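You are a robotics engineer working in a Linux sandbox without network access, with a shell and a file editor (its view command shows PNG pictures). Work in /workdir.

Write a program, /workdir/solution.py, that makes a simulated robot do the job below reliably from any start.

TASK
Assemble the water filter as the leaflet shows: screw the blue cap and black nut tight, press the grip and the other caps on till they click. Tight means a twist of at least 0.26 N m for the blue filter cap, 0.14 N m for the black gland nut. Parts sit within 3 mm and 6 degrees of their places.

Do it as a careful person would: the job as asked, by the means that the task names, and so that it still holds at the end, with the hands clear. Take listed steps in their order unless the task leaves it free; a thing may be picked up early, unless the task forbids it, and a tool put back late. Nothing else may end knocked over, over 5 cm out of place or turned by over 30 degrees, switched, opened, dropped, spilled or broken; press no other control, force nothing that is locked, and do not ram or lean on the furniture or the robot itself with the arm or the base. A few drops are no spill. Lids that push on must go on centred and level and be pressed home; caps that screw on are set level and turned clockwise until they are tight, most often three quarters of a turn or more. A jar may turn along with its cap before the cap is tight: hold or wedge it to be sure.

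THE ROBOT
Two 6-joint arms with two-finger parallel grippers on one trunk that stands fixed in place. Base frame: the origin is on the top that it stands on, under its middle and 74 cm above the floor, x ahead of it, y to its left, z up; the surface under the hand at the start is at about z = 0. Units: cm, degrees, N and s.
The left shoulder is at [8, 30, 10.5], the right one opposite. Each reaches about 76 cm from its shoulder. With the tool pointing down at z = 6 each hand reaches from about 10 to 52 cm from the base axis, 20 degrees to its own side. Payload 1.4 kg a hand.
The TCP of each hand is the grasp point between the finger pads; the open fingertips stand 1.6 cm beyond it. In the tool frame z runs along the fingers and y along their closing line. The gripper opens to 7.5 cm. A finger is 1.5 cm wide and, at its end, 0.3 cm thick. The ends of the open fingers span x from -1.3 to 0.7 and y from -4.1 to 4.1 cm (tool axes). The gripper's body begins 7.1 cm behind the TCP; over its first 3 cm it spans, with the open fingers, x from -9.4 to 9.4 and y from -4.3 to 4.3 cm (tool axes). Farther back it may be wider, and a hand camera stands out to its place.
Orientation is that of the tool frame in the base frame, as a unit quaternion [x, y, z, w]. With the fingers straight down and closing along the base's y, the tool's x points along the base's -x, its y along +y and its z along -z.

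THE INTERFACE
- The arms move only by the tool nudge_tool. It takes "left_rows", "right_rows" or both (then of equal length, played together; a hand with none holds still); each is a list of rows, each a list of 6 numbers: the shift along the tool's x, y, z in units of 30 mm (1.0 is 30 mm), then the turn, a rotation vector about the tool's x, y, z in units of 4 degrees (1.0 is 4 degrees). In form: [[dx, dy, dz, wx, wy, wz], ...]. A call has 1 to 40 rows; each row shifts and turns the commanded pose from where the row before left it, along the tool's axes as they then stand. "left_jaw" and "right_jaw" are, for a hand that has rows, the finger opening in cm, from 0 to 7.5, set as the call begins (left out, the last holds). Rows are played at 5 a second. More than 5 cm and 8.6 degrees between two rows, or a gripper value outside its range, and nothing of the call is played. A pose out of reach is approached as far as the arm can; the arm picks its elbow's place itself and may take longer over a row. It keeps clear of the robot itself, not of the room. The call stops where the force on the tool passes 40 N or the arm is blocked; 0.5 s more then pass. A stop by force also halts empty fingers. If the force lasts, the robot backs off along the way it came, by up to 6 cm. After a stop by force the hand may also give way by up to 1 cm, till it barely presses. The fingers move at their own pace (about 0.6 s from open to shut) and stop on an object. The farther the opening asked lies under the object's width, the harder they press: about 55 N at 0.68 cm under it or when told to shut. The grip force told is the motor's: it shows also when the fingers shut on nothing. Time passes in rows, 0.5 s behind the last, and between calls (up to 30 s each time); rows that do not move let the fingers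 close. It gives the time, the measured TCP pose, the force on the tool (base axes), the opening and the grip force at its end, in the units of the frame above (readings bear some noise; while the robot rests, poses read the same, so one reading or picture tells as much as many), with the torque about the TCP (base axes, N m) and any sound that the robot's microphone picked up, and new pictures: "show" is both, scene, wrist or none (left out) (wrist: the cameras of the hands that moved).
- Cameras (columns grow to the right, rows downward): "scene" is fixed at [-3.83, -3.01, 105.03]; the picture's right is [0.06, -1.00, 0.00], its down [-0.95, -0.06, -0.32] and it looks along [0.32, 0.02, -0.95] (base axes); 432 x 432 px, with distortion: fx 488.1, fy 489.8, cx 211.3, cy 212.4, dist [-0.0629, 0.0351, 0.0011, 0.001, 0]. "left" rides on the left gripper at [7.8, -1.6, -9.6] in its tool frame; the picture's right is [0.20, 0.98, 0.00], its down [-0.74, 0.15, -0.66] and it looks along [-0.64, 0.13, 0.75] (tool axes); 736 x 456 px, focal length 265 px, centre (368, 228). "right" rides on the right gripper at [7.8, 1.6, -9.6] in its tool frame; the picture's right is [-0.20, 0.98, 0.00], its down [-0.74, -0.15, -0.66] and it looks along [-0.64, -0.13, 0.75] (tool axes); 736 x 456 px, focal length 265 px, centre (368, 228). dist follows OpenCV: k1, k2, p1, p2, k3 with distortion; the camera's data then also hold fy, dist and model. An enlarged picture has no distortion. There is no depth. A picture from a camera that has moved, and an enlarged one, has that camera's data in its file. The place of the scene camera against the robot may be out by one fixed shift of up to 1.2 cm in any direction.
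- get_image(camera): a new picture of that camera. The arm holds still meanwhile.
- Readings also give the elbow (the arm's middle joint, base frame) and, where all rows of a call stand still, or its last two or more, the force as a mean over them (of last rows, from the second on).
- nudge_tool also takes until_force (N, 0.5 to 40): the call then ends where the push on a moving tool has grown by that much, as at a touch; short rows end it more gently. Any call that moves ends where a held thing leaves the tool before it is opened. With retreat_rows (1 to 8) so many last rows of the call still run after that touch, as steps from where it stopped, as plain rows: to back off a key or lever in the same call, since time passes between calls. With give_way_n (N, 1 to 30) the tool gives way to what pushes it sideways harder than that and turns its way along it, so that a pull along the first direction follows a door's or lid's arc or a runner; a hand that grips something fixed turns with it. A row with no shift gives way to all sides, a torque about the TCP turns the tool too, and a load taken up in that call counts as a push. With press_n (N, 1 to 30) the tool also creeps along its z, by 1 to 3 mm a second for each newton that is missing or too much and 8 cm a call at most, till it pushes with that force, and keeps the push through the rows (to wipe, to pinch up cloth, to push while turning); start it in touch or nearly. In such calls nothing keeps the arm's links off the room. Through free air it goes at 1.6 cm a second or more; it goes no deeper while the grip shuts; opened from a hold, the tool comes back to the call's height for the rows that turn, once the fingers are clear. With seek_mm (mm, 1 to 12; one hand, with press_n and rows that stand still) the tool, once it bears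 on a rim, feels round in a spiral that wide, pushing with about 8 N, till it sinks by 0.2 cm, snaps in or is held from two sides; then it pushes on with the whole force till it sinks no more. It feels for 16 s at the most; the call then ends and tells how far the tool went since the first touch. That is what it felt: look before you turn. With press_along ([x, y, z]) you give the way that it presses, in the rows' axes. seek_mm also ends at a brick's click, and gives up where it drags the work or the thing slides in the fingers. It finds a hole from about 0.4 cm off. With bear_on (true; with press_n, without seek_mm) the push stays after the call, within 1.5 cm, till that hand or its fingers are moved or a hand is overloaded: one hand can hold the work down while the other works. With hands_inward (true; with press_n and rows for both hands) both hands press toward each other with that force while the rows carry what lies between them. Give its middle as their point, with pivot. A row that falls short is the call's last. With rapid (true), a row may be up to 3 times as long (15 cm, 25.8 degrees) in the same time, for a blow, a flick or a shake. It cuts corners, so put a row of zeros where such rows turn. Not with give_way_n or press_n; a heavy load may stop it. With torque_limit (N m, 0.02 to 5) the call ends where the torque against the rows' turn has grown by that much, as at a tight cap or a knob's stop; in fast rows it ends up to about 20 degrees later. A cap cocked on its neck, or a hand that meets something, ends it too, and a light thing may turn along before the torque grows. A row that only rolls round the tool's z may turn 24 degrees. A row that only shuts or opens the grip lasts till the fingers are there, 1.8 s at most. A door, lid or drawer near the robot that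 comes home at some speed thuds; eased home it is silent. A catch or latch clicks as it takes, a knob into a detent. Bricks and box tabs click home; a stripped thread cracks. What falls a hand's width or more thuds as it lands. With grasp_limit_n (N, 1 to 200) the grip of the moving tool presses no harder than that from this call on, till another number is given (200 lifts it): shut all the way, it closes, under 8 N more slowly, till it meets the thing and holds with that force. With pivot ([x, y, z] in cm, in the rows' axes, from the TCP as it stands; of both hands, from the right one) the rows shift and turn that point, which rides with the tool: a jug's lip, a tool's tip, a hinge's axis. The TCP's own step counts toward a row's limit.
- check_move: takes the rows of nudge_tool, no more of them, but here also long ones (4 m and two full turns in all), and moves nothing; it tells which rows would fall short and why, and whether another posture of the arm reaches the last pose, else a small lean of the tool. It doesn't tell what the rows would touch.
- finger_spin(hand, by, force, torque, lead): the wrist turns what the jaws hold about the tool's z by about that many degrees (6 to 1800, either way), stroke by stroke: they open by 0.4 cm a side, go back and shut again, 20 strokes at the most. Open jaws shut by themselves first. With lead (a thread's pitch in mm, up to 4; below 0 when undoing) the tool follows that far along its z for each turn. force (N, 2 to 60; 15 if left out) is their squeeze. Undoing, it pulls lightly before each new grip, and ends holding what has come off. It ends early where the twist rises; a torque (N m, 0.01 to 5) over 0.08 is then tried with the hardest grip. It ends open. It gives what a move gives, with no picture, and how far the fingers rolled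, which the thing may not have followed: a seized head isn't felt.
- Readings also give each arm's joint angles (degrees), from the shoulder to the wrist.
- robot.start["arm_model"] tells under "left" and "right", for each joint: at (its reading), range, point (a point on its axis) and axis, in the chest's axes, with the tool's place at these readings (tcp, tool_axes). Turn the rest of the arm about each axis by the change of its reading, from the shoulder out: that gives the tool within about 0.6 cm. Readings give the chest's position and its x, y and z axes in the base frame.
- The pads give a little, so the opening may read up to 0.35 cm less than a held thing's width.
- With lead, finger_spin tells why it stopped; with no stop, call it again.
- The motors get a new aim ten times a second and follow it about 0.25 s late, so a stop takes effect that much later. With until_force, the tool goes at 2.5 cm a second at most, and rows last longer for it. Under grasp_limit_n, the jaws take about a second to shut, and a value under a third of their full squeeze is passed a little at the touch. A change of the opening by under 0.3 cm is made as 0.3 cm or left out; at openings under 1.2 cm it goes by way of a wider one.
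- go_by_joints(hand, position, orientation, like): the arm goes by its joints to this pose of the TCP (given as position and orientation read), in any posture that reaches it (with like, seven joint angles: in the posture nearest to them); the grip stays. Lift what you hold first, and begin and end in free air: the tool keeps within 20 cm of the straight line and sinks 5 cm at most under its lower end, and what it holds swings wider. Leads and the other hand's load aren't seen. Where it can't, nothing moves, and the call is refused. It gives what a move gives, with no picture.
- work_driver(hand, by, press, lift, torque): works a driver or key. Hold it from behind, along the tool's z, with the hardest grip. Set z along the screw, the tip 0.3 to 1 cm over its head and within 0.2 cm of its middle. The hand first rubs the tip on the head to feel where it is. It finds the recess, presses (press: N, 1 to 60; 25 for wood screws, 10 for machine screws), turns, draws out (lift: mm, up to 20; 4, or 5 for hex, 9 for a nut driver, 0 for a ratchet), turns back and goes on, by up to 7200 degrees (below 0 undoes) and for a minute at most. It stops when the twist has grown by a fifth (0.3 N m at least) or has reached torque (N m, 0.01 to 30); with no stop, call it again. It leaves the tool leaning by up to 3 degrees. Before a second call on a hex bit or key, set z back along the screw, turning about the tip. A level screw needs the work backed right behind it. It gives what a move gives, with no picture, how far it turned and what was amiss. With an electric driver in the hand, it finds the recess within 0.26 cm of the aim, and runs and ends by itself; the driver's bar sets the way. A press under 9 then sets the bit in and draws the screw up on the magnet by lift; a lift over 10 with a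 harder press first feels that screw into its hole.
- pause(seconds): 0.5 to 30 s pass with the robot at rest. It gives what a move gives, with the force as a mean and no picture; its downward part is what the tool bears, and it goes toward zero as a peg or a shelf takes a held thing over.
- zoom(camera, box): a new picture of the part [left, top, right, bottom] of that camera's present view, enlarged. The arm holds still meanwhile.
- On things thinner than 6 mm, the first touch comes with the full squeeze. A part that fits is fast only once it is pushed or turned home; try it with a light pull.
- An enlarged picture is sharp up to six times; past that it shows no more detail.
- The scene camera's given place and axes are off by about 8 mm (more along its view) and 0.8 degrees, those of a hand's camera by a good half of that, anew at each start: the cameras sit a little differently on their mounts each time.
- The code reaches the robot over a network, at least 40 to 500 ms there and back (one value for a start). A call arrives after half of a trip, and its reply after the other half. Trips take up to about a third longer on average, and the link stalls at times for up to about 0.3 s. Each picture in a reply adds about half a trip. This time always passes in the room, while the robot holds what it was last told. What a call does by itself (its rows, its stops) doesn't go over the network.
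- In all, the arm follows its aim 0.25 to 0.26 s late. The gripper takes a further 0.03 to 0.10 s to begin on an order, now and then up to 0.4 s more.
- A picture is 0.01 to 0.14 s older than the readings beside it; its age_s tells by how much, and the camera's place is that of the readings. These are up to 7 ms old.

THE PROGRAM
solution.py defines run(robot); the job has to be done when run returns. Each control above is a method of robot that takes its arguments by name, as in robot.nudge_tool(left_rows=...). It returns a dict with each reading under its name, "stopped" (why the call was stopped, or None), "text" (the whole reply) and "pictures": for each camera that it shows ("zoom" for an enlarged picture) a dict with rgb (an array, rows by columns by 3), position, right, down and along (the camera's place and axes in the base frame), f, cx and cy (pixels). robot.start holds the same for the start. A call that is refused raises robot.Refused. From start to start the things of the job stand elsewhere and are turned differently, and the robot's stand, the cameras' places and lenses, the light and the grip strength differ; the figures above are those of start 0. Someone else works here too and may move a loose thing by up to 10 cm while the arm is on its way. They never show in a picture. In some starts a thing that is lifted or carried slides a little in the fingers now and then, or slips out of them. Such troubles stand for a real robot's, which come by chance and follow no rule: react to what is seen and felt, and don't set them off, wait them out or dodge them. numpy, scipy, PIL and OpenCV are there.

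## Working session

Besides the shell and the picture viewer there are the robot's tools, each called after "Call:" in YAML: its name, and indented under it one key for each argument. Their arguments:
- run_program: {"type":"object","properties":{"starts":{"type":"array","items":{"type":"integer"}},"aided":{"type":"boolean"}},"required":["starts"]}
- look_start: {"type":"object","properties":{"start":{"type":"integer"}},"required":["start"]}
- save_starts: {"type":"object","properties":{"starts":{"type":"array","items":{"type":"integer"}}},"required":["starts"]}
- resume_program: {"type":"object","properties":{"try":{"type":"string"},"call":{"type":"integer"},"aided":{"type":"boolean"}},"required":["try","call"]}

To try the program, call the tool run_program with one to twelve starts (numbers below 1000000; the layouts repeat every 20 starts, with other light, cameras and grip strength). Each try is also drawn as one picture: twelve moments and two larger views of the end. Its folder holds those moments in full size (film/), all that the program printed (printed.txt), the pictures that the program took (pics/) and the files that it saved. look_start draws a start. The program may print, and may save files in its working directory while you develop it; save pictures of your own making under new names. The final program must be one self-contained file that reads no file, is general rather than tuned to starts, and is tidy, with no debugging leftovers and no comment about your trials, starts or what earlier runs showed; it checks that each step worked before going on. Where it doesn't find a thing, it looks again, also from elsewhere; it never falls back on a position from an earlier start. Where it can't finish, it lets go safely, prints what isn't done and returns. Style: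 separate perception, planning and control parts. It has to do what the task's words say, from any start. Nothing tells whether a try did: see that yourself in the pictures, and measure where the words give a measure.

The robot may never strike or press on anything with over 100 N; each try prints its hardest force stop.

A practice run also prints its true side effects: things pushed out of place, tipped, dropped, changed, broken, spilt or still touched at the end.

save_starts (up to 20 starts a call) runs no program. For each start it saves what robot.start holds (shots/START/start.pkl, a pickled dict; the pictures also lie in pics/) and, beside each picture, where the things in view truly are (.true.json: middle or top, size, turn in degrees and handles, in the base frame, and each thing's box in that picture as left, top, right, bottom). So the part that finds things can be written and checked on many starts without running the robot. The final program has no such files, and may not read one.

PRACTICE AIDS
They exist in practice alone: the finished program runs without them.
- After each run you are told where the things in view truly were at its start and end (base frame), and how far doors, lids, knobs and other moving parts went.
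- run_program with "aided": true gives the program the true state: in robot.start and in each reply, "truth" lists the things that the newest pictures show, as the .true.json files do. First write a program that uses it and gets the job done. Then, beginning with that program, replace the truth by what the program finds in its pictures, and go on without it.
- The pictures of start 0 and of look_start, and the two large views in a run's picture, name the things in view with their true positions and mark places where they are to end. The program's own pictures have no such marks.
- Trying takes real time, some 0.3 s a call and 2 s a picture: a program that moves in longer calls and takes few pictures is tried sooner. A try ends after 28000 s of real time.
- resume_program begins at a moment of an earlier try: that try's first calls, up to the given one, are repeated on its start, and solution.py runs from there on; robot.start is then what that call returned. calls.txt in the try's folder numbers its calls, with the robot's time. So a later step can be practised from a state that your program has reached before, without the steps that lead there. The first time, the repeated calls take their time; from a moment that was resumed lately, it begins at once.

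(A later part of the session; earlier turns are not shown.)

Call:
run_program:
  starts: [500,501,502,503,505,508,510,514]

```text
start 500: the program ran to its end; ended at 43 s after 27 calls; force stops 0; side effects: none; picture: runs/026_start500/film.png
truly, at the start (base frame, cm): cream ceramic cartridge middle [49.4, -0.1, 4.6], turned -33.0 degrees; black carbon core middle [42.8, -32.0, 6.4], turned -90.0 degrees; red gasket middle [30.8, -23.0, 2.6], turned -90.0 degrees; mesh strainer middle [22.3, 26.1, 1.9], turned 99.0 degrees; steel valve ball middle [29.8, 10.0, 3.1], turned -90.0 degrees; pump piston middle [42.8, 11.0, 7.1], turned -90.0 degrees; blue filter cap middle [22.6, -22.1, 3.1], turned -160.0 degrees; orange dust cap middle [52.7, -30.5, 1.0], turned 100.0 degrees; yellow inlet cap middle [40.1, 34.0, 3.6], turned -39.0 degrees; black gland nut middle [50.8, 31.3, 0.9], turned -83.0 degrees; red palm grip middle [48.6, 20.2, 2.0], turned -18.0 degrees; filter pump body middle [33.8, -6.0, 6.3], turned -90.0 degrees; water filter board middle [36.8, -6.0, 1.8], turned -90.0 degrees; water filter leaflet middle [63.6, -6.2, 13.3], turned -89.0 degrees
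truly, at the end (base frame, cm): cream ceramic cartridge middle [49.4, -0.1, 4.6], turned -33.0 degrees; black carbon core middle [42.8, -32.0, 6.4], turned -90.0 degrees; red gasket middle [30.8, -23.0, 2.6], turned -90.0 degrees; steel valve ball middle [33.8, -4.2, 4.1], turned 147.0 degrees; pump piston middle [42.8, 11.0, 7.1], turned -90.0 degrees; blue filter cap middle [22.6, -22.1, 3.1], turned -160.0 degrees; orange dust cap middle [52.7, -30.5, 1.0], turned 100.0 degrees; yellow inlet cap middle [40.1, 34.0, 3.6], turned -39.0 degrees; black gland nut middle [50.8, 31.3, 0.9], turned -83.0 degrees; red palm grip middle [48.6, 20.2, 2.0], turned -18.0 degrees; filter pump body middle [33.8, -6.0, 6.3], turned -90.0 degrees; water filter board middle [36.8, -6.0, 1.8], turned -90.0 degrees; water filter leaflet middle [63.6, -6.2, 13.3], turned -89.0 degrees
  return _methods._mean(a, axis=axis, dtype=dtype,
  ret = um.true_divide(
solution.py:764: RuntimeWarning: invalid value encountered in divide
  lift = np.angle(span / (upper + fore * np.exp(1j * fold)))

start 501: the program ran to its end; ended at 45 s after 28 calls; force stops 0; side effects: none; picture: runs/026_start501/film.png
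truly, at the start (base frame, cm): cream ceramic cartridge middle [38.4, -14.5, 6.1], turned -30.0 degrees; black carbon core middle [42.8, -27.0, 6.4], turned -90.0 degrees; red gasket middle [30.8, -18.0, 2.6], turned -90.0 degrees; mesh strainer middle [23.0, 13.2, 1.9], turned 7.0 degrees; steel valve ball middle [29.8, 15.0, 3.1], turned -90.0 degrees; pump piston middle [42.8, 16.0, 7.1], turned -90.0 degrees; blue filter cap middle [20.8, -18.7, 3.1], turned 159.0 degrees; orange dust cap middle [46.8, -32.9, 2.5], turned 134.0 degrees; yellow inlet cap middle [28.6, 35.2, 3.6], turned 121.0 degrees; black gland nut middle [27.0, 27.8, 2.4], turned 47.0 degrees; red palm grip middle [46.2, 23.9, 2.7], turned -68.0 degrees; filter pump body middle [33.8, -1.0, 6.3], turned -90.0 degrees; water filter leaflet middle [60.6, -7.3, 13.3], turned -87.0 degrees; water filter board middle [36.8, -1.0, 1.8], turned -90.0 degrees; green hiking shorts middle [22.9, -69.3, 3.3], its own corners (two of the hem, then the upper outer ends) [[18.1, -68.3, 0.1], [18.7, -80.0, 0.1], [29.6, -81.4, 0.5], [32.2, -66.5, 0.3]], the middle of its top edge [25.0, -76.9, 0.1], 19% lying open
truly, at the end (base frame, cm): cream ceramic cartridge middle [38.4, -14.5, 6.1], turned -30.0 degrees; black carbon core middle [42.8, -27.0, 6.4], turned -90.0 degrees; red gasket middle [30.8, -18.0, 2.6], turned -90.0 degrees; steel valve ball middle [33.8, 0.8, 4.1], turned -101.0 degrees; pump piston middle [42.8, 16.0, 7.1], turned -90.0 degrees; blue filter cap middle [20.8, -18.7, 3.1], turned 159.0 degrees; orange dust cap middle [46.8, -32.9, 2.5], turned 134.0 degrees; yellow inlet cap middle [28.6, 35.2, 3.6], turned 121.0 degrees; black gland nut middle [27.0, 27.8, 2.4], turned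 47.0 degrees; red palm grip middle [46.2, 23.9, 2.7], turned -68.0 degrees; filter pump body middle [33.8, -1.0, 6.3], turned -90.0 degrees; water filter board middle [36.8, -1.0, 1.8], turned -90.0 degrees; water filter leaflet middle [60.6, -7.3, 13.3], turned -87.0 degrees
  return _methods._mean(a, axis=axis, dtype=dtype,
  ret = um.true_divide(
solution.py:764: RuntimeWarning: invalid value encountered in divide
  lift = np.angle(span / (upper + fore * np.exp(1j * fold)))

start 502: the program crashed; ended at 0 s after 0 calls; force stops 0; side effects: none; picture: runs/026_start502/film.png
truly, at the start (base frame, cm): cream ceramic cartridge middle [50.5, -14.2, 4.6], turned -153.0 degrees; black carbon core middle [42.8, -37.0, 6.4], turned -90.0 degrees; red gasket middle [30.8, -28.0, 2.6], turned -90.0 degrees; mesh strainer middle [45.0, 21.2, 3.4], turned -116.0 degrees; steel valve ball middle [29.8, 5.0, 3.1], turned -90.0 degrees; pump piston middle [42.8, 6.0, 7.1], turned -90.0 degrees; blue filter cap middle [29.5, -40.8, 4.6], turned 5.0 degrees; orange dust cap middle [23.5, -43.7, 1.0], turned -153.0 degrees; yellow inlet cap middle [37.0, 28.8, 3.6], turned 96.0 degrees; black gland nut middle [21.7, 1.5, 0.9], turned 70.0 degrees; red palm grip middle [24.6, 23.1, 1.9], turned 33.0 degrees; green hiking shorts middle [22.9, -79.3, 3.3], its own corners (two of the hem, then the upper outer ends) [[18.1, -78.3, 0.1], [18.7, -90.0, 0.1], [29.6, -91.4, 0.5], [32.2, -76.5, 0.3]], the middle of its top edge [25.0, -86.9, 0.1], 19% lying open; filter pump body middle [33.8, -11.0, 6.3], turned -90.0 degrees; water filter board middle [36.8, -11.0, 1.8], turned -90.0 degrees
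truly, at the end (base frame, cm): cream ceramic cartridge middle [50.5, -14.2, 4.6], turned -153.0 degrees; black carbon core middle [42.8, -37.0, 6.4], turned -90.0 degrees; red gasket middle [30.8, -28.0, 2.6], turned -90.0 degrees; mesh strainer middle [45.0, 21.2, 3.4], turned -116.0 degrees; steel valve ball middle [29.8, 5.0, 3.1], turned -90.0 degrees; pump piston middle [42.8, 6.0, 7.1], turned -90.0 degrees; blue filter cap middle [29.5, -40.8, 4.6], turned 5.0 degrees; orange dust cap middle [23.5, -43.7, 1.0], turned -153.0 degrees; yellow inlet cap middle [37.0, 28.8, 3.6], turned 96.0 degrees; black gland nut middle [21.7, 1.5, 0.9], turned 70.0 degrees; red palm grip middle [24.6, 23.1, 1.9], turned 33.0 degrees; green hiking shorts middle [22.9, -79.3, 3.3], its own corners (two of the hem, then the upper outer ends) [[18.1, -78.3, 0.1], [18.7, -90.0, 0.1], [29.6, -91.4, 0.5], [32.2, -76.5, 0.3]], the middle of its top edge [25.0, -86.9, 0.1], 19% lying open; filter pump body middle [33.8, -11.0, 6.3], turned -90.0 degrees; water filter board middle [36.8, -11.0, 1.8], turned -90.0 degrees
Traceback (most recent call last):
  File "solution.py", line 2530, in run
    F=Job(Logged(robot)); Logged.most=260; AIDED(F); P={p.name:p for p in F.bench.parts}; ball=P['valve ball']
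                                           ~~~~~^^^
  File "solution.py", line 2516, in AIDED
    lf=TR['water filter leaflet']; F.bench.leaflet=W@pose([*lf['centre'][:2],0],rot(UP*(lf['yaw']+90)*DEG))@pose([-9.65,0,0])
       ~~^^^^^^^^^^^^^^^^^^^^^^^^
KeyError: 'water filter leaflet'

start 503: the program ran to its end; ended at 66 s after 53 calls; force stops 0; side effects: none; picture: runs/026_start503/film.png
truly, at the start (base frame, cm): cream ceramic cartridge middle [51.4, -12.5, 4.3], turned 97.0 degrees; black carbon core middle [42.8, -27.0, 6.4], turned -90.0 degrees; red gasket middle [30.8, -18.0, 2.6], turned -90.0 degrees; mesh strainer middle [35.4, 32.7, 3.4], turned 48.0 degrees; steel valve ball middle [29.8, 15.0, 3.1], turned -90.0 degrees; pump piston middle [42.8, 16.0, 7.1], turned -90.0 degrees; blue filter cap middle [24.0, -29.9, 3.9], turned -35.0 degrees; orange dust cap middle [42.8, -39.8, 2.5], turned -22.0 degrees; yellow inlet cap middle [49.4, 32.8, 2.7], turned 64.0 degrees; black gland nut middle [23.4, 17.6, 0.9], turned 84.0 degrees; red palm grip middle [24.2, 29.7, 1.2], turned 88.0 degrees; filter pump body middle [33.8, -1.0, 6.3], turned -90.0 degrees; water filter board middle [36.8, -1.0, 1.8], turned -90.0 degrees; water filter leaflet middle [63.5, 0.3, 13.3], turned -93.0 degrees; green hiking shorts middle [22.9, -69.3, 3.3], its own corners (two of the hem, then the upper outer ends) [[18.1, -68.3, 0.1], [18.7, -80.0, 0.1], [29.6, -81.4, 0.5], [32.2, -66.5, 0.3]], the middle of its top edge [25.0, -76.9, 0.1], 19% lying open
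truly, at the end (base frame, cm): cream ceramic cartridge middle [51.4, -12.5, 4.3], turned 97.0 degrees; black carbon core middle [42.8, -27.0, 6.4], turned -90.0 degrees; red gasket middle [30.8, -18.0, 2.6], turned -90.0 degrees; mesh strainer middle [35.4, 32.7, 3.4], turned 48.0 degrees; steel valve ball middle [29.8, 15.0, 3.1], turned -90.0 degrees; pump piston middle [33.8, 0.8, 9.6], turned -140.0 degrees; blue filter cap middle [24.0, -29.9, 3.9], turned -35.0 degrees; orange dust cap middle [42.8, -39.8, 2.5], turned -22.0 degrees; yellow inlet cap middle [49.4, 32.8, 2.7], turned 64.0 degrees; black gland nut middle [23.4, 17.6, 0.9], turned 84.0 degrees; red palm grip middle [24.2, 29.7, 1.2], turned 88.0 degrees; filter pump body middle [33.8, -1.0, 6.3], turned -90.0 degrees; water filter board middle [36.8, -1.0, 1.8], turned -90.0 degrees; water filter leaflet middle [63.5, 0.3, 13.3], turned -93.0 degrees
  return _methods._mean(a, axis=axis, dtype=dtype,
  ret = um.true_divide(
solution.py:764: RuntimeWarning: invalid value encountered in divide
  lift = np.angle(span / (upper + fore * np.exp(1j * fold)))

start 505: the program ran to its end; ended at 42 s after 29 calls; force stops 0; side effects: none; picture: runs/026_start505/film.png
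truly, at the start (base frame, cm): cream ceramic cartridge middle [46.4, -7.2, 6.1], turned 119.0 degrees; black carbon core middle [42.8, -42.0, 6.4], turned -90.0 degrees; red gasket middle [30.8, -33.0, 2.6], turned -90.0 degrees; mesh strainer middle [29.7, -3.4, 3.4], turned -162.0 degrees; steel valve ball middle [29.8, 0.0, 3.1], turned -90.0 degrees; pump piston middle [42.8, 1.0, 7.1], turned -90.0 degrees; blue filter cap middle [22.4, -22.2, 3.1], turned 30.0 degrees; orange dust cap middle [32.2, -57.2, 2.5], turned -136.0 degrees; yellow inlet cap middle [22.7, 1.7, 2.1], turned -17.0 degrees; black gland nut middle [46.4, 24.6, 2.4], turned -7.0 degrees; red palm grip middle [52.4, 10.4, 1.2], turned 160.0 degrees; filter pump body middle [33.8, -16.0, 6.3], turned -90.0 degrees; water filter board middle [36.8, -16.0, 1.8], turned -90.0 degrees; water filter leaflet middle [63.9, -15.8, 13.3], turned -93.0 degrees
truly, at the end (base frame, cm): cream ceramic cartridge middle [46.4, -7.2, 6.1], turned 119.0 degrees; black carbon core middle [42.8, -42.0, 6.4], turned -90.0 degrees; red gasket middle [30.8, -33.0, 2.6], turned -90.0 degrees; mesh strainer middle [29.7, -3.4, 3.4], turned -162.0 degrees; pump piston middle [42.8, 1.0, 7.1], turned -90.0 degrees; blue filter cap middle [22.4, -22.2, 3.1], turned 30.0 degrees; orange dust cap middle [32.2, -57.2, 2.5], turned -135.0 degrees; yellow inlet cap middle [22.7, 1.7, 2.1], turned -17.0 degrees; black gland nut middle [46.4, 24.6, 2.4], turned -7.0 degrees; red palm grip middle [52.4, 10.4, 1.2], turned 160.0 degrees; filter pump body middle [33.8, -16.0, 6.3], turned -90.0 degrees; water filter board middle [36.8, -16.0, 1.8], turned -90.0 degrees; water filter leaflet middle [63.9, -15.8, 13.3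], turned -93.0 degrees
  return _methods._mean(a, axis=axis, dtype=dtype,
  ret = um.true_divide(
solution.py:764: RuntimeWarning: invalid value encountered in divide
  lift = np.angle(span / (upper + fore * np.exp(1j * fold)))

start 508: the program ran to its end; ended at 48 s after 26 calls; force stops 0; side effects: none; picture: runs/026_start508/film.png
truly, at the start (base frame, cm): cream ceramic cartridge middle [38.7, -25.0, 6.1], turned 57.0 degrees; black carbon core middle [37.8, -42.0, 6.4], turned -90.0 degrees; red gasket middle [25.8, -33.0, 2.6], turned -90.0 degrees; steel valve ball middle [24.8, 0.0, 3.1], turned -90.0 degrees; pump piston middle [37.8, 1.0, 7.1], turned -90.0 degrees; blue filter cap middle [16.1, -21.1, 3.1], turned 172.0 degrees; yellow inlet cap middle [41.9, 11.0, 3.6], turned 102.0 degrees; black gland nut middle [19.0, 21.2, 0.9], turned -99.0 degrees; red palm grip middle [16.6, -5.7, 1.2], turned -165.0 degrees; water filter leaflet middle [55.6, -19.6, 13.3], turned -89.0 degrees; filter pump body middle [28.8, -16.0, 6.3], turned -90.0 degrees; water filter board middle [31.8, -16.0, 1.8], turned -90.0 degrees
truly, at the end (base frame, cm): cream ceramic cartridge middle [38.7, -25.0, 6.1], turned 57.0 degrees; black carbon core middle [37.8, -42.0, 6.4], turned -90.0 degrees; red gasket middle [25.8, -33.0, 2.6], turned -90.0 degrees; mesh strainer middle [23.8, 26.5, 3.4], turned -110.0 degrees; pump piston middle [37.8, 1.0, 7.1], turned -90.0 degrees; blue filter cap middle [16.1, -21.1, 3.1], turned 172.0 degrees; orange dust cap middle [26.6, -58.4, 2.5], turned 77.0 degrees; yellow inlet cap middle [41.9, 11.0, 3.6], turned 102.0 degrees; black gland nut middle [19.0, 21.2, 0.9], turned -99.0 degrees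; red palm grip middle [16.6, -5.7, 1.2], turned -165.0 degrees; filter pump body middle [28.8, -16.0, 6.3], turned -90.0 degrees; water filter board middle [31.8, -16.0, 1.8], turned -90.0 degrees; water filter leaflet middle [55.6, -19.6, 13.3], turned -89.0 degrees
  return _methods._mean(a, axis=axis, dtype=dtype,
  ret = um.true_divide(
solution.py:764: RuntimeWarning: invalid value encountered in divide
  lift = np.angle(span / (upper + fore * np.exp(1j * fold)))

start 510: the program ran to its end; ended at 40 s after 26 calls; force stops 0; side effects: none; picture: runs/026_start510/film.png
truly, at the start (base frame, cm): cream ceramic cartridge middle [40.6, -10.3, 6.1], turned 2.0 degrees; black carbon core middle [37.8, -37.0, 6.4], turned -90.0 degrees; red gasket middle [25.8, -28.0, 2.6], turned -90.0 degrees; mesh strainer middle [29.3, 13.3, 3.4], turned -90.0 degrees; pump piston middle [37.8, 6.0, 7.1], turned -90.0 degrees; blue filter cap middle [18.5, -36.6, 3.8], turned -167.0 degrees; orange dust cap middle [47.3, -41.0, 1.0], turned -70.0 degrees; yellow inlet cap middle [22.3, 18.9, 3.6], turned -86.0 degrees; black gland nut middle [39.6, 32.2, 2.4], turned 68.0 degrees; red palm grip middle [41.4, 11.8, 2.7], turned -108.0 degrees; filter pump body middle [28.8, -11.0, 6.3], turned -90.0 degrees; water filter board middle [31.8, -11.0, 1.8], turned -90.0 degrees; water filter leaflet middle [55.7, -9.8, 13.3], turned -91.0 degrees
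truly, at the end (base frame, cm): cream ceramic cartridge middle [40.6, -10.3, 6.1], turned 2.0 degrees; black carbon core middle [37.8, -37.0, 6.4], turned -90.0 degrees; red gasket middle [25.8, -28.0, 2.6], turned -90.0 degrees; mesh strainer middle [29.3, 13.3, 3.4], turned -90.0 degrees; pump piston middle [37.8, 6.0, 7.1], turned -90.0 degrees; blue filter cap middle [18.5, -36.6, 3.8], turned -167.0 degrees; orange dust cap middle [47.3, -41.0, 1.0], turned -70.0 degrees; yellow inlet cap middle [22.3, 18.9, 3.6], turned -86.0 degrees; black gland nut middle [39.6, 32.2, 2.4], turned 67.0 degrees; red palm grip middle [41.4, 11.8, 2.7], turned -108.0 degrees; filter pump body middle [28.8, -11.0, 6.3], turned -90.0 degrees; water filter board middle [31.8, -11.0, 1.8], turned -90.0 degrees; water filter leaflet middle [55.7, -9.8, 13.3], turned -91.0 degrees
  return _methods._mean(a, axis=axis, dtype=dtype,
  ret = um.true_divide(
solution.py:764: RuntimeWarning: invalid value encountered in divide
  lift = np.angle(span / (upper + fore * np.exp(1j * fold)))

start 514: the program ran to its end; ended at 42 s after 26 calls; force stops 0; side effects: none; picture: runs/026_start514/film.png
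truly, at the start (base frame, cm): cream ceramic cartridge middle [36.1, -4.6, 6.1], turned -52.0 degrees; black carbon core middle [37.8, -32.0, 6.4], turned -90.0 degrees; red gasket middle [25.8, -23.0, 2.6], turned -90.0 degrees; mesh strainer middle [17.1, 18.4, 1.9], turned -4.0 degrees; steel valve ball middle [24.8, 10.0, 3.1], turned -90.0 degrees; pump piston middle [37.8, 11.0, 7.1], turned -90.0 degrees; blue filter cap middle [24.5, -34.0, 4.6], turned -34.0 degrees; orange dust cap middle [41.9, -36.3, 2.5], turned 123.0 degrees; yellow inlet cap middle [38.0, 26.1, 3.6], turned -110.0 degrees; black gland nut middle [26.6, 15.2, 2.4], turned -134.0 degrees; red palm grip middle [33.9, 35.5, 2.7], turned -3.0 degrees; filter pump body middle [28.8, -6.0, 6.3], turned -90.0 degrees; water filter board middle [31.8, -6.0, 1.8], turned -90.0 degrees; water filter leaflet middle [57.4, -1.6, 13.3], turned -82.0 degrees
truly, at the end (base frame, cm): cream ceramic cartridge middle [36.1, -4.6, 6.1], turned -52.0 degrees; black carbon core middle [37.8, -32.0, 6.4], turned -90.0 degrees; red gasket middle [25.8, -23.0, 2.6], turned -90.0 degrees; steel valve ball middle [28.8, -4.2, 4.1], turned -134.0 degrees; blue filter cap middle [24.5, -34.0, 4.6], turned -34.0 degrees; orange dust cap middle [41.9, -36.3, 2.5], turned 123.0 degrees; yellow inlet cap middle [38.0, 26.1, 3.6], turned -110.0 degrees; red palm grip middle [33.9, 35.5, 2.7], turned -3.0 degrees; filter pump body middle [28.8, -6.0, 6.3], turned -90.0 degrees; water filter board middle [31.8, -6.0, 1.8], turned -90.0 degrees; water filter leaflet middle [57.4, -1.6, 13.3], turned -82.0 degrees
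  return _methods._mean(a, axis=axis, dtype=dtype,
  ret = um.true_divide(
solution.py:764: RuntimeWarning: invalid value encountered in divide
  lift = np.angle(span / (upper + fore * np.exp(1j * fold)))
```

```bash
cd /workdir && wc -l src/* && cat build.py && cat chk.py && cat src/l_job.py
```

```text
   255 src/a_geom.py
   183 src/b_shapes.py
   265 src/c_vision.py
   197 src/d_arm.py
   190 src/e_motion.py
    33 src/f_look.py
   224 src/g_grasp.py
   205 src/g_spot.py
   197 src/h_eyes.py
    99 src/i_moves.py
   128 src/j_find.py
   279 src/k_skills.py
   168 src/l_job.py
  2423 total
import sys,re,glob
# usage: build.py main_file   (dev build)  |  build.py final
def cat(fs,drop): return '\n\n'.join(''.join(l for l in open(f) if not l.rstrip().endswith(drop)).strip('\n')+'\n' for f in fs)
fs=sorted(glob.glob('src/?_*.py'))
if sys.argv[1]=='final': s=cat(fs,('# DEV','# DBG'))
else: s=cat(fs,('# DEV',))+'\n\n'+open('devhook.py').read()+'\n\n'+cat([sys.argv[1]],('# DEV',))
open('solution.py','w').write(s);compile(s,'solution.py','exec')
import ast,builtins,sys,symtable
src=open(sys.argv[1]).read(); g={}
exec(compile(src,'s','exec'),g)
def walk(t):
    for s in t.get_symbols():
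        if s.is_global() and s.is_referenced() and s.get_name() not in g and not hasattr(builtins,s.get_name()): print('UNDEFINED',s.get_name(),t.get_name())
    for c in t.get_children(): walk(c)
walk(symtable.symtable(src,'s','exec'))
tree=ast.parse(src); names={n.id for n in ast.walk(tree) if isinstance(n,ast.Name) and isinstance(n.ctx,ast.Load)}|{n.attr for n in ast.walk(tree) if isinstance(n,ast.Attribute) and isinstance(n.ctx,ast.Load)}
for n in ast.walk(tree):
    if isinstance(n,(ast.FunctionDef,ast.ClassDef)) and n.name not in names and not n.name.startswith('__'): print('unused',n.name)
    if isinstance(n,ast.Attribute) and isinstance(n.ctx,ast.Store) and n.attr not in names: print('unused attr',n.attr)
for n in tree.body:
    if isinstance(n,ast.Assign):
        for m in ast.walk(n):
            if isinstance(m,ast.Name) and isinstance(m.ctx,ast.Store) and m.id not in names: print('unused const',m.id)
stored={n.attr for n in ast.walk(tree) if isinstance(n,ast.Attribute) and isinstance(n.ctx,ast.Store)}|{n.name for n in ast.walk(tree) if isinstance(n,ast.FunctionDef)}|{n.id for n in ast.walk(tree) if isinstance(n,ast.Name) and isinstance(n.ctx,ast.Store)}
for n in ast.walk(tree):
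    if isinstance(n,ast.Attribute) and n.attr not in stored and ast.unparse(n.value).split('.')[-1] in('self','arm','part','rig','bench','eyes','mover','finder','fitter','plan','fit','view'): print('NOATTR',ast.unparse(n))
from src.k_skills import *  # DEV
# =====================================================================================================================
# THE JOB: what to do next, and checking that it worked
# =====================================================================================================================

STEPS_PER_PART = 18
SETBACKS = (Trouble, ArithmeticError, ValueError)   # a step that failed, or a fit that broke down


class Job:
    def __init__(self, robot):
        self.rig, self.bench = Rig(robot), Bench()
        self.eyes = Eyes(self.rig, self.bench)
        self.mover = Mover(self.rig, self.bench, self.eyes)
        self.finder = Finder(self.rig, self.bench, self.eyes, self.mover)
        self.fitter = Fitter(self.rig, self.bench, self.eyes, self.mover)
        self.arms = list(self.rig.arms.values())
        self.last_arm = self.arms[0]
        self.tries = collections.Counter()

    def count(self, part, step):
        """Counts a try at a step. Returns how many came before it."""
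        self.tries[part, step] += 1
        return self.tries[part, step] - 1

    def fit(self, part):
        """Works on a part till it is home. Returns whether it is."""
        self.rig.clicked = False
        for _ in range(STEPS_PER_PART):
            if part.done or self.tries[part, "search"] > 4 or self.tries[part, "fasten"] > 3:
                break
            try:
                self.advance(part)
            except SETBACKS as trouble:
                print(f"{part.name}: {trouble}")
                TROUBLE(trouble)  # DBG
                self.recover()
        return part.done

    def advance(self, part):
        holder = next((arm for arm in self.arms if arm.held is part), None)
        if holder is not None:
            self.place(holder, part)
        elif part.T is None:
            self.find(part)
        elif part.placed:
            self.fasten(part)
        elif self.bench.at_site(part):
            self.mend(part)
        else:
            self.pick(part)

    def find(self, part):
        if self.count(part, "search") == 0 and part.stand is not None and part.in_hand is None:
            self.suppose_at_rest(part)
            return
        self.finder.search([part], [self.last_arm], part.last_seen)
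        if part.T is None:
            self.tries[part, "search"] += 2
            self.suppose_at_rest(part)
            raise Trouble(f"the {part.name} isn't seen anywhere on the table")

    def suppose_at_rest(self, part):
        """A part that isn't on the table may be in its stand or in its place: that is where to look next."""
        in_stand = part.stand is not None and part.in_hand is None
        part.T, part.upheld = pose(part.stand if in_stand else (*part.site, part.seat)), True

    def pick(self, part):
        things = self.bench.obstacles(part)
        plan = direct_plan(self.arms, part, part.T, things) or turning_plan(self.arms, part, things)
        if not plan:
            part.last_seen, self.tries[part, "mend"] = part.middle(), 0
            part.T = part.T if self.bench.at_site(part) else None
            raise Trouble(f"no hand can take the {part.name} as it seems to lie")
        LOG("PLAN", part.name, plan.arm.side, lean_of(plan.in_hand), plan.score)  # DBG
        self.last_arm, self.tries[part, "put in"] = plan.arm, 0
        self.fitter.take(part, plan)

    def place(self, arm, part):
        fits = fitting_scores(arm, part, part.in_hand, self.bench.obstacles()).max() > -np.inf
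        if fits and -20 < lean_of(part.in_hand) < 72 and self.count(part, "put in") < 2:
            self.check(part, [arm] + self.fitter.put_in(arm))
        else:
            self.fitter.set_down(arm)

    def fasten(self, part):
        self.count(part, "fasten")
        SAVE(self, "fasten")  # DBG
        self.last_arm = self.fitter.screw(part) if part.finish == "screw" else self.fitter.push(part)
        self.check(part, [self.last_arm])
        if not part.fast:
            raise Trouble(f"the {part.name} isn't tight yet" if part.finish == "screw" else f"the {part.name} didn't click")

    def mend(self, part):
        """Deals with a part that is at its place but doesn't sit right: it is pushed down if it can be, else taken off.

        A ring that still hangs a little high round its neck after that is left for its cap to press down."""
        lean, proud = tilt(part.T) / DEG, part.T[2, 3] - part.seat
        hangs = part.wall and lean < 22 and proud < 1.3 and norm(part.T[:2, 3] - part.site) < 0.6
        if self.count(part, "mend") == 0 or part.mirror or part.fast or part.turned:
            self.check(part, [])
        elif (hangs or lean < 9 and proud > 0 and part.finish != "screw") and self.count(part, "push") < 2:
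            self.check(part, [self.fitter.push(part)])
        elif hangs:
            part.T, part.placed = pose((*part.site, part.seat)), True
        else:
            self.pick(part)

    def check(self, part, arms):
        """Looks whether the part sits in its place: with these arms as they stand, and else from elsewhere."""
        highest = part.rest if part.finish == "screw" else part.seat
        meant, seen = pose((*part.site, part.seat if part.fast else highest)), None
        part.last_seen = meant[:3, 3]
        if part.mirror:
            part.T, part.placed = meant, True
            return
        for attempt in range(3):
            if attempt or not arms:
                arms = self.finder.look_over(part, meant)
            T = self.eyes.inspect(arms, part, meant) if arms else None
            LOG("seated", part.name, None if T is None else (T[:3, 3], swing(UP, T[:3, 2]) / DEG))  # DBG
            if T is None:
                continue
            seen, off = T, norm(T[:2, 3] - part.site)
            if off < 0.6 and part.seat - 0.3 < T[2, 3] < highest + 0.3 and tilt(T) < (8 if part.wobbles else 5.5) * DEG:
                part.fast = part.fast and T[2, 3] < part.seat + 0.3
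                part.T, part.placed = meant if part.fast or off > 0.15 else T, True
                return
        part.T, part.placed = meant if part.fast or part.turned else seen, False
        raise Trouble(f"the {part.name} doesn't sit in its place")

    def recover(self):
        """Takes note of what has left the fingers, and gets both hands into free air."""
        for arm in self.arms:
            part = arm.held
            if part is not None and not arm.holds(part):
                part.last_seen, arm.held, self.last_arm = part.middle(arm.carried()), None, arm
                if norm(part.last_seen[:2] - part.site) < 1.5:
                    self.suppose_at_rest(part)
            with contextlib.suppress(Trouble):
                self.mover.get_clear(arm)

    def leave(self):
        """Puts down whatever is still held, and takes both hands away."""
        for arm in self.arms * 2:
            try:
                if arm.held is not None:
                    self.fitter.set_down(arm)
                self.mover.get_clear(arm)
                self.mover.park(arm)
            except SETBACKS:
                self.recover()


def run(robot):
    job = Job(robot)
    try:
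        job.finder.survey()
        for part in job.bench.parts:
            SAVE(job, part.name)  # DBG
            if not job.fit(part):
                break
    except SETBACKS as trouble:
        print(trouble)
        TROUBLE(trouble)  # DBG
    job.leave()
    undone = [part.name for part in job.bench.parts if not part.done]
    print("Not done: " + ", ".join(undone) if undone else "The water filter is assembled.")
```

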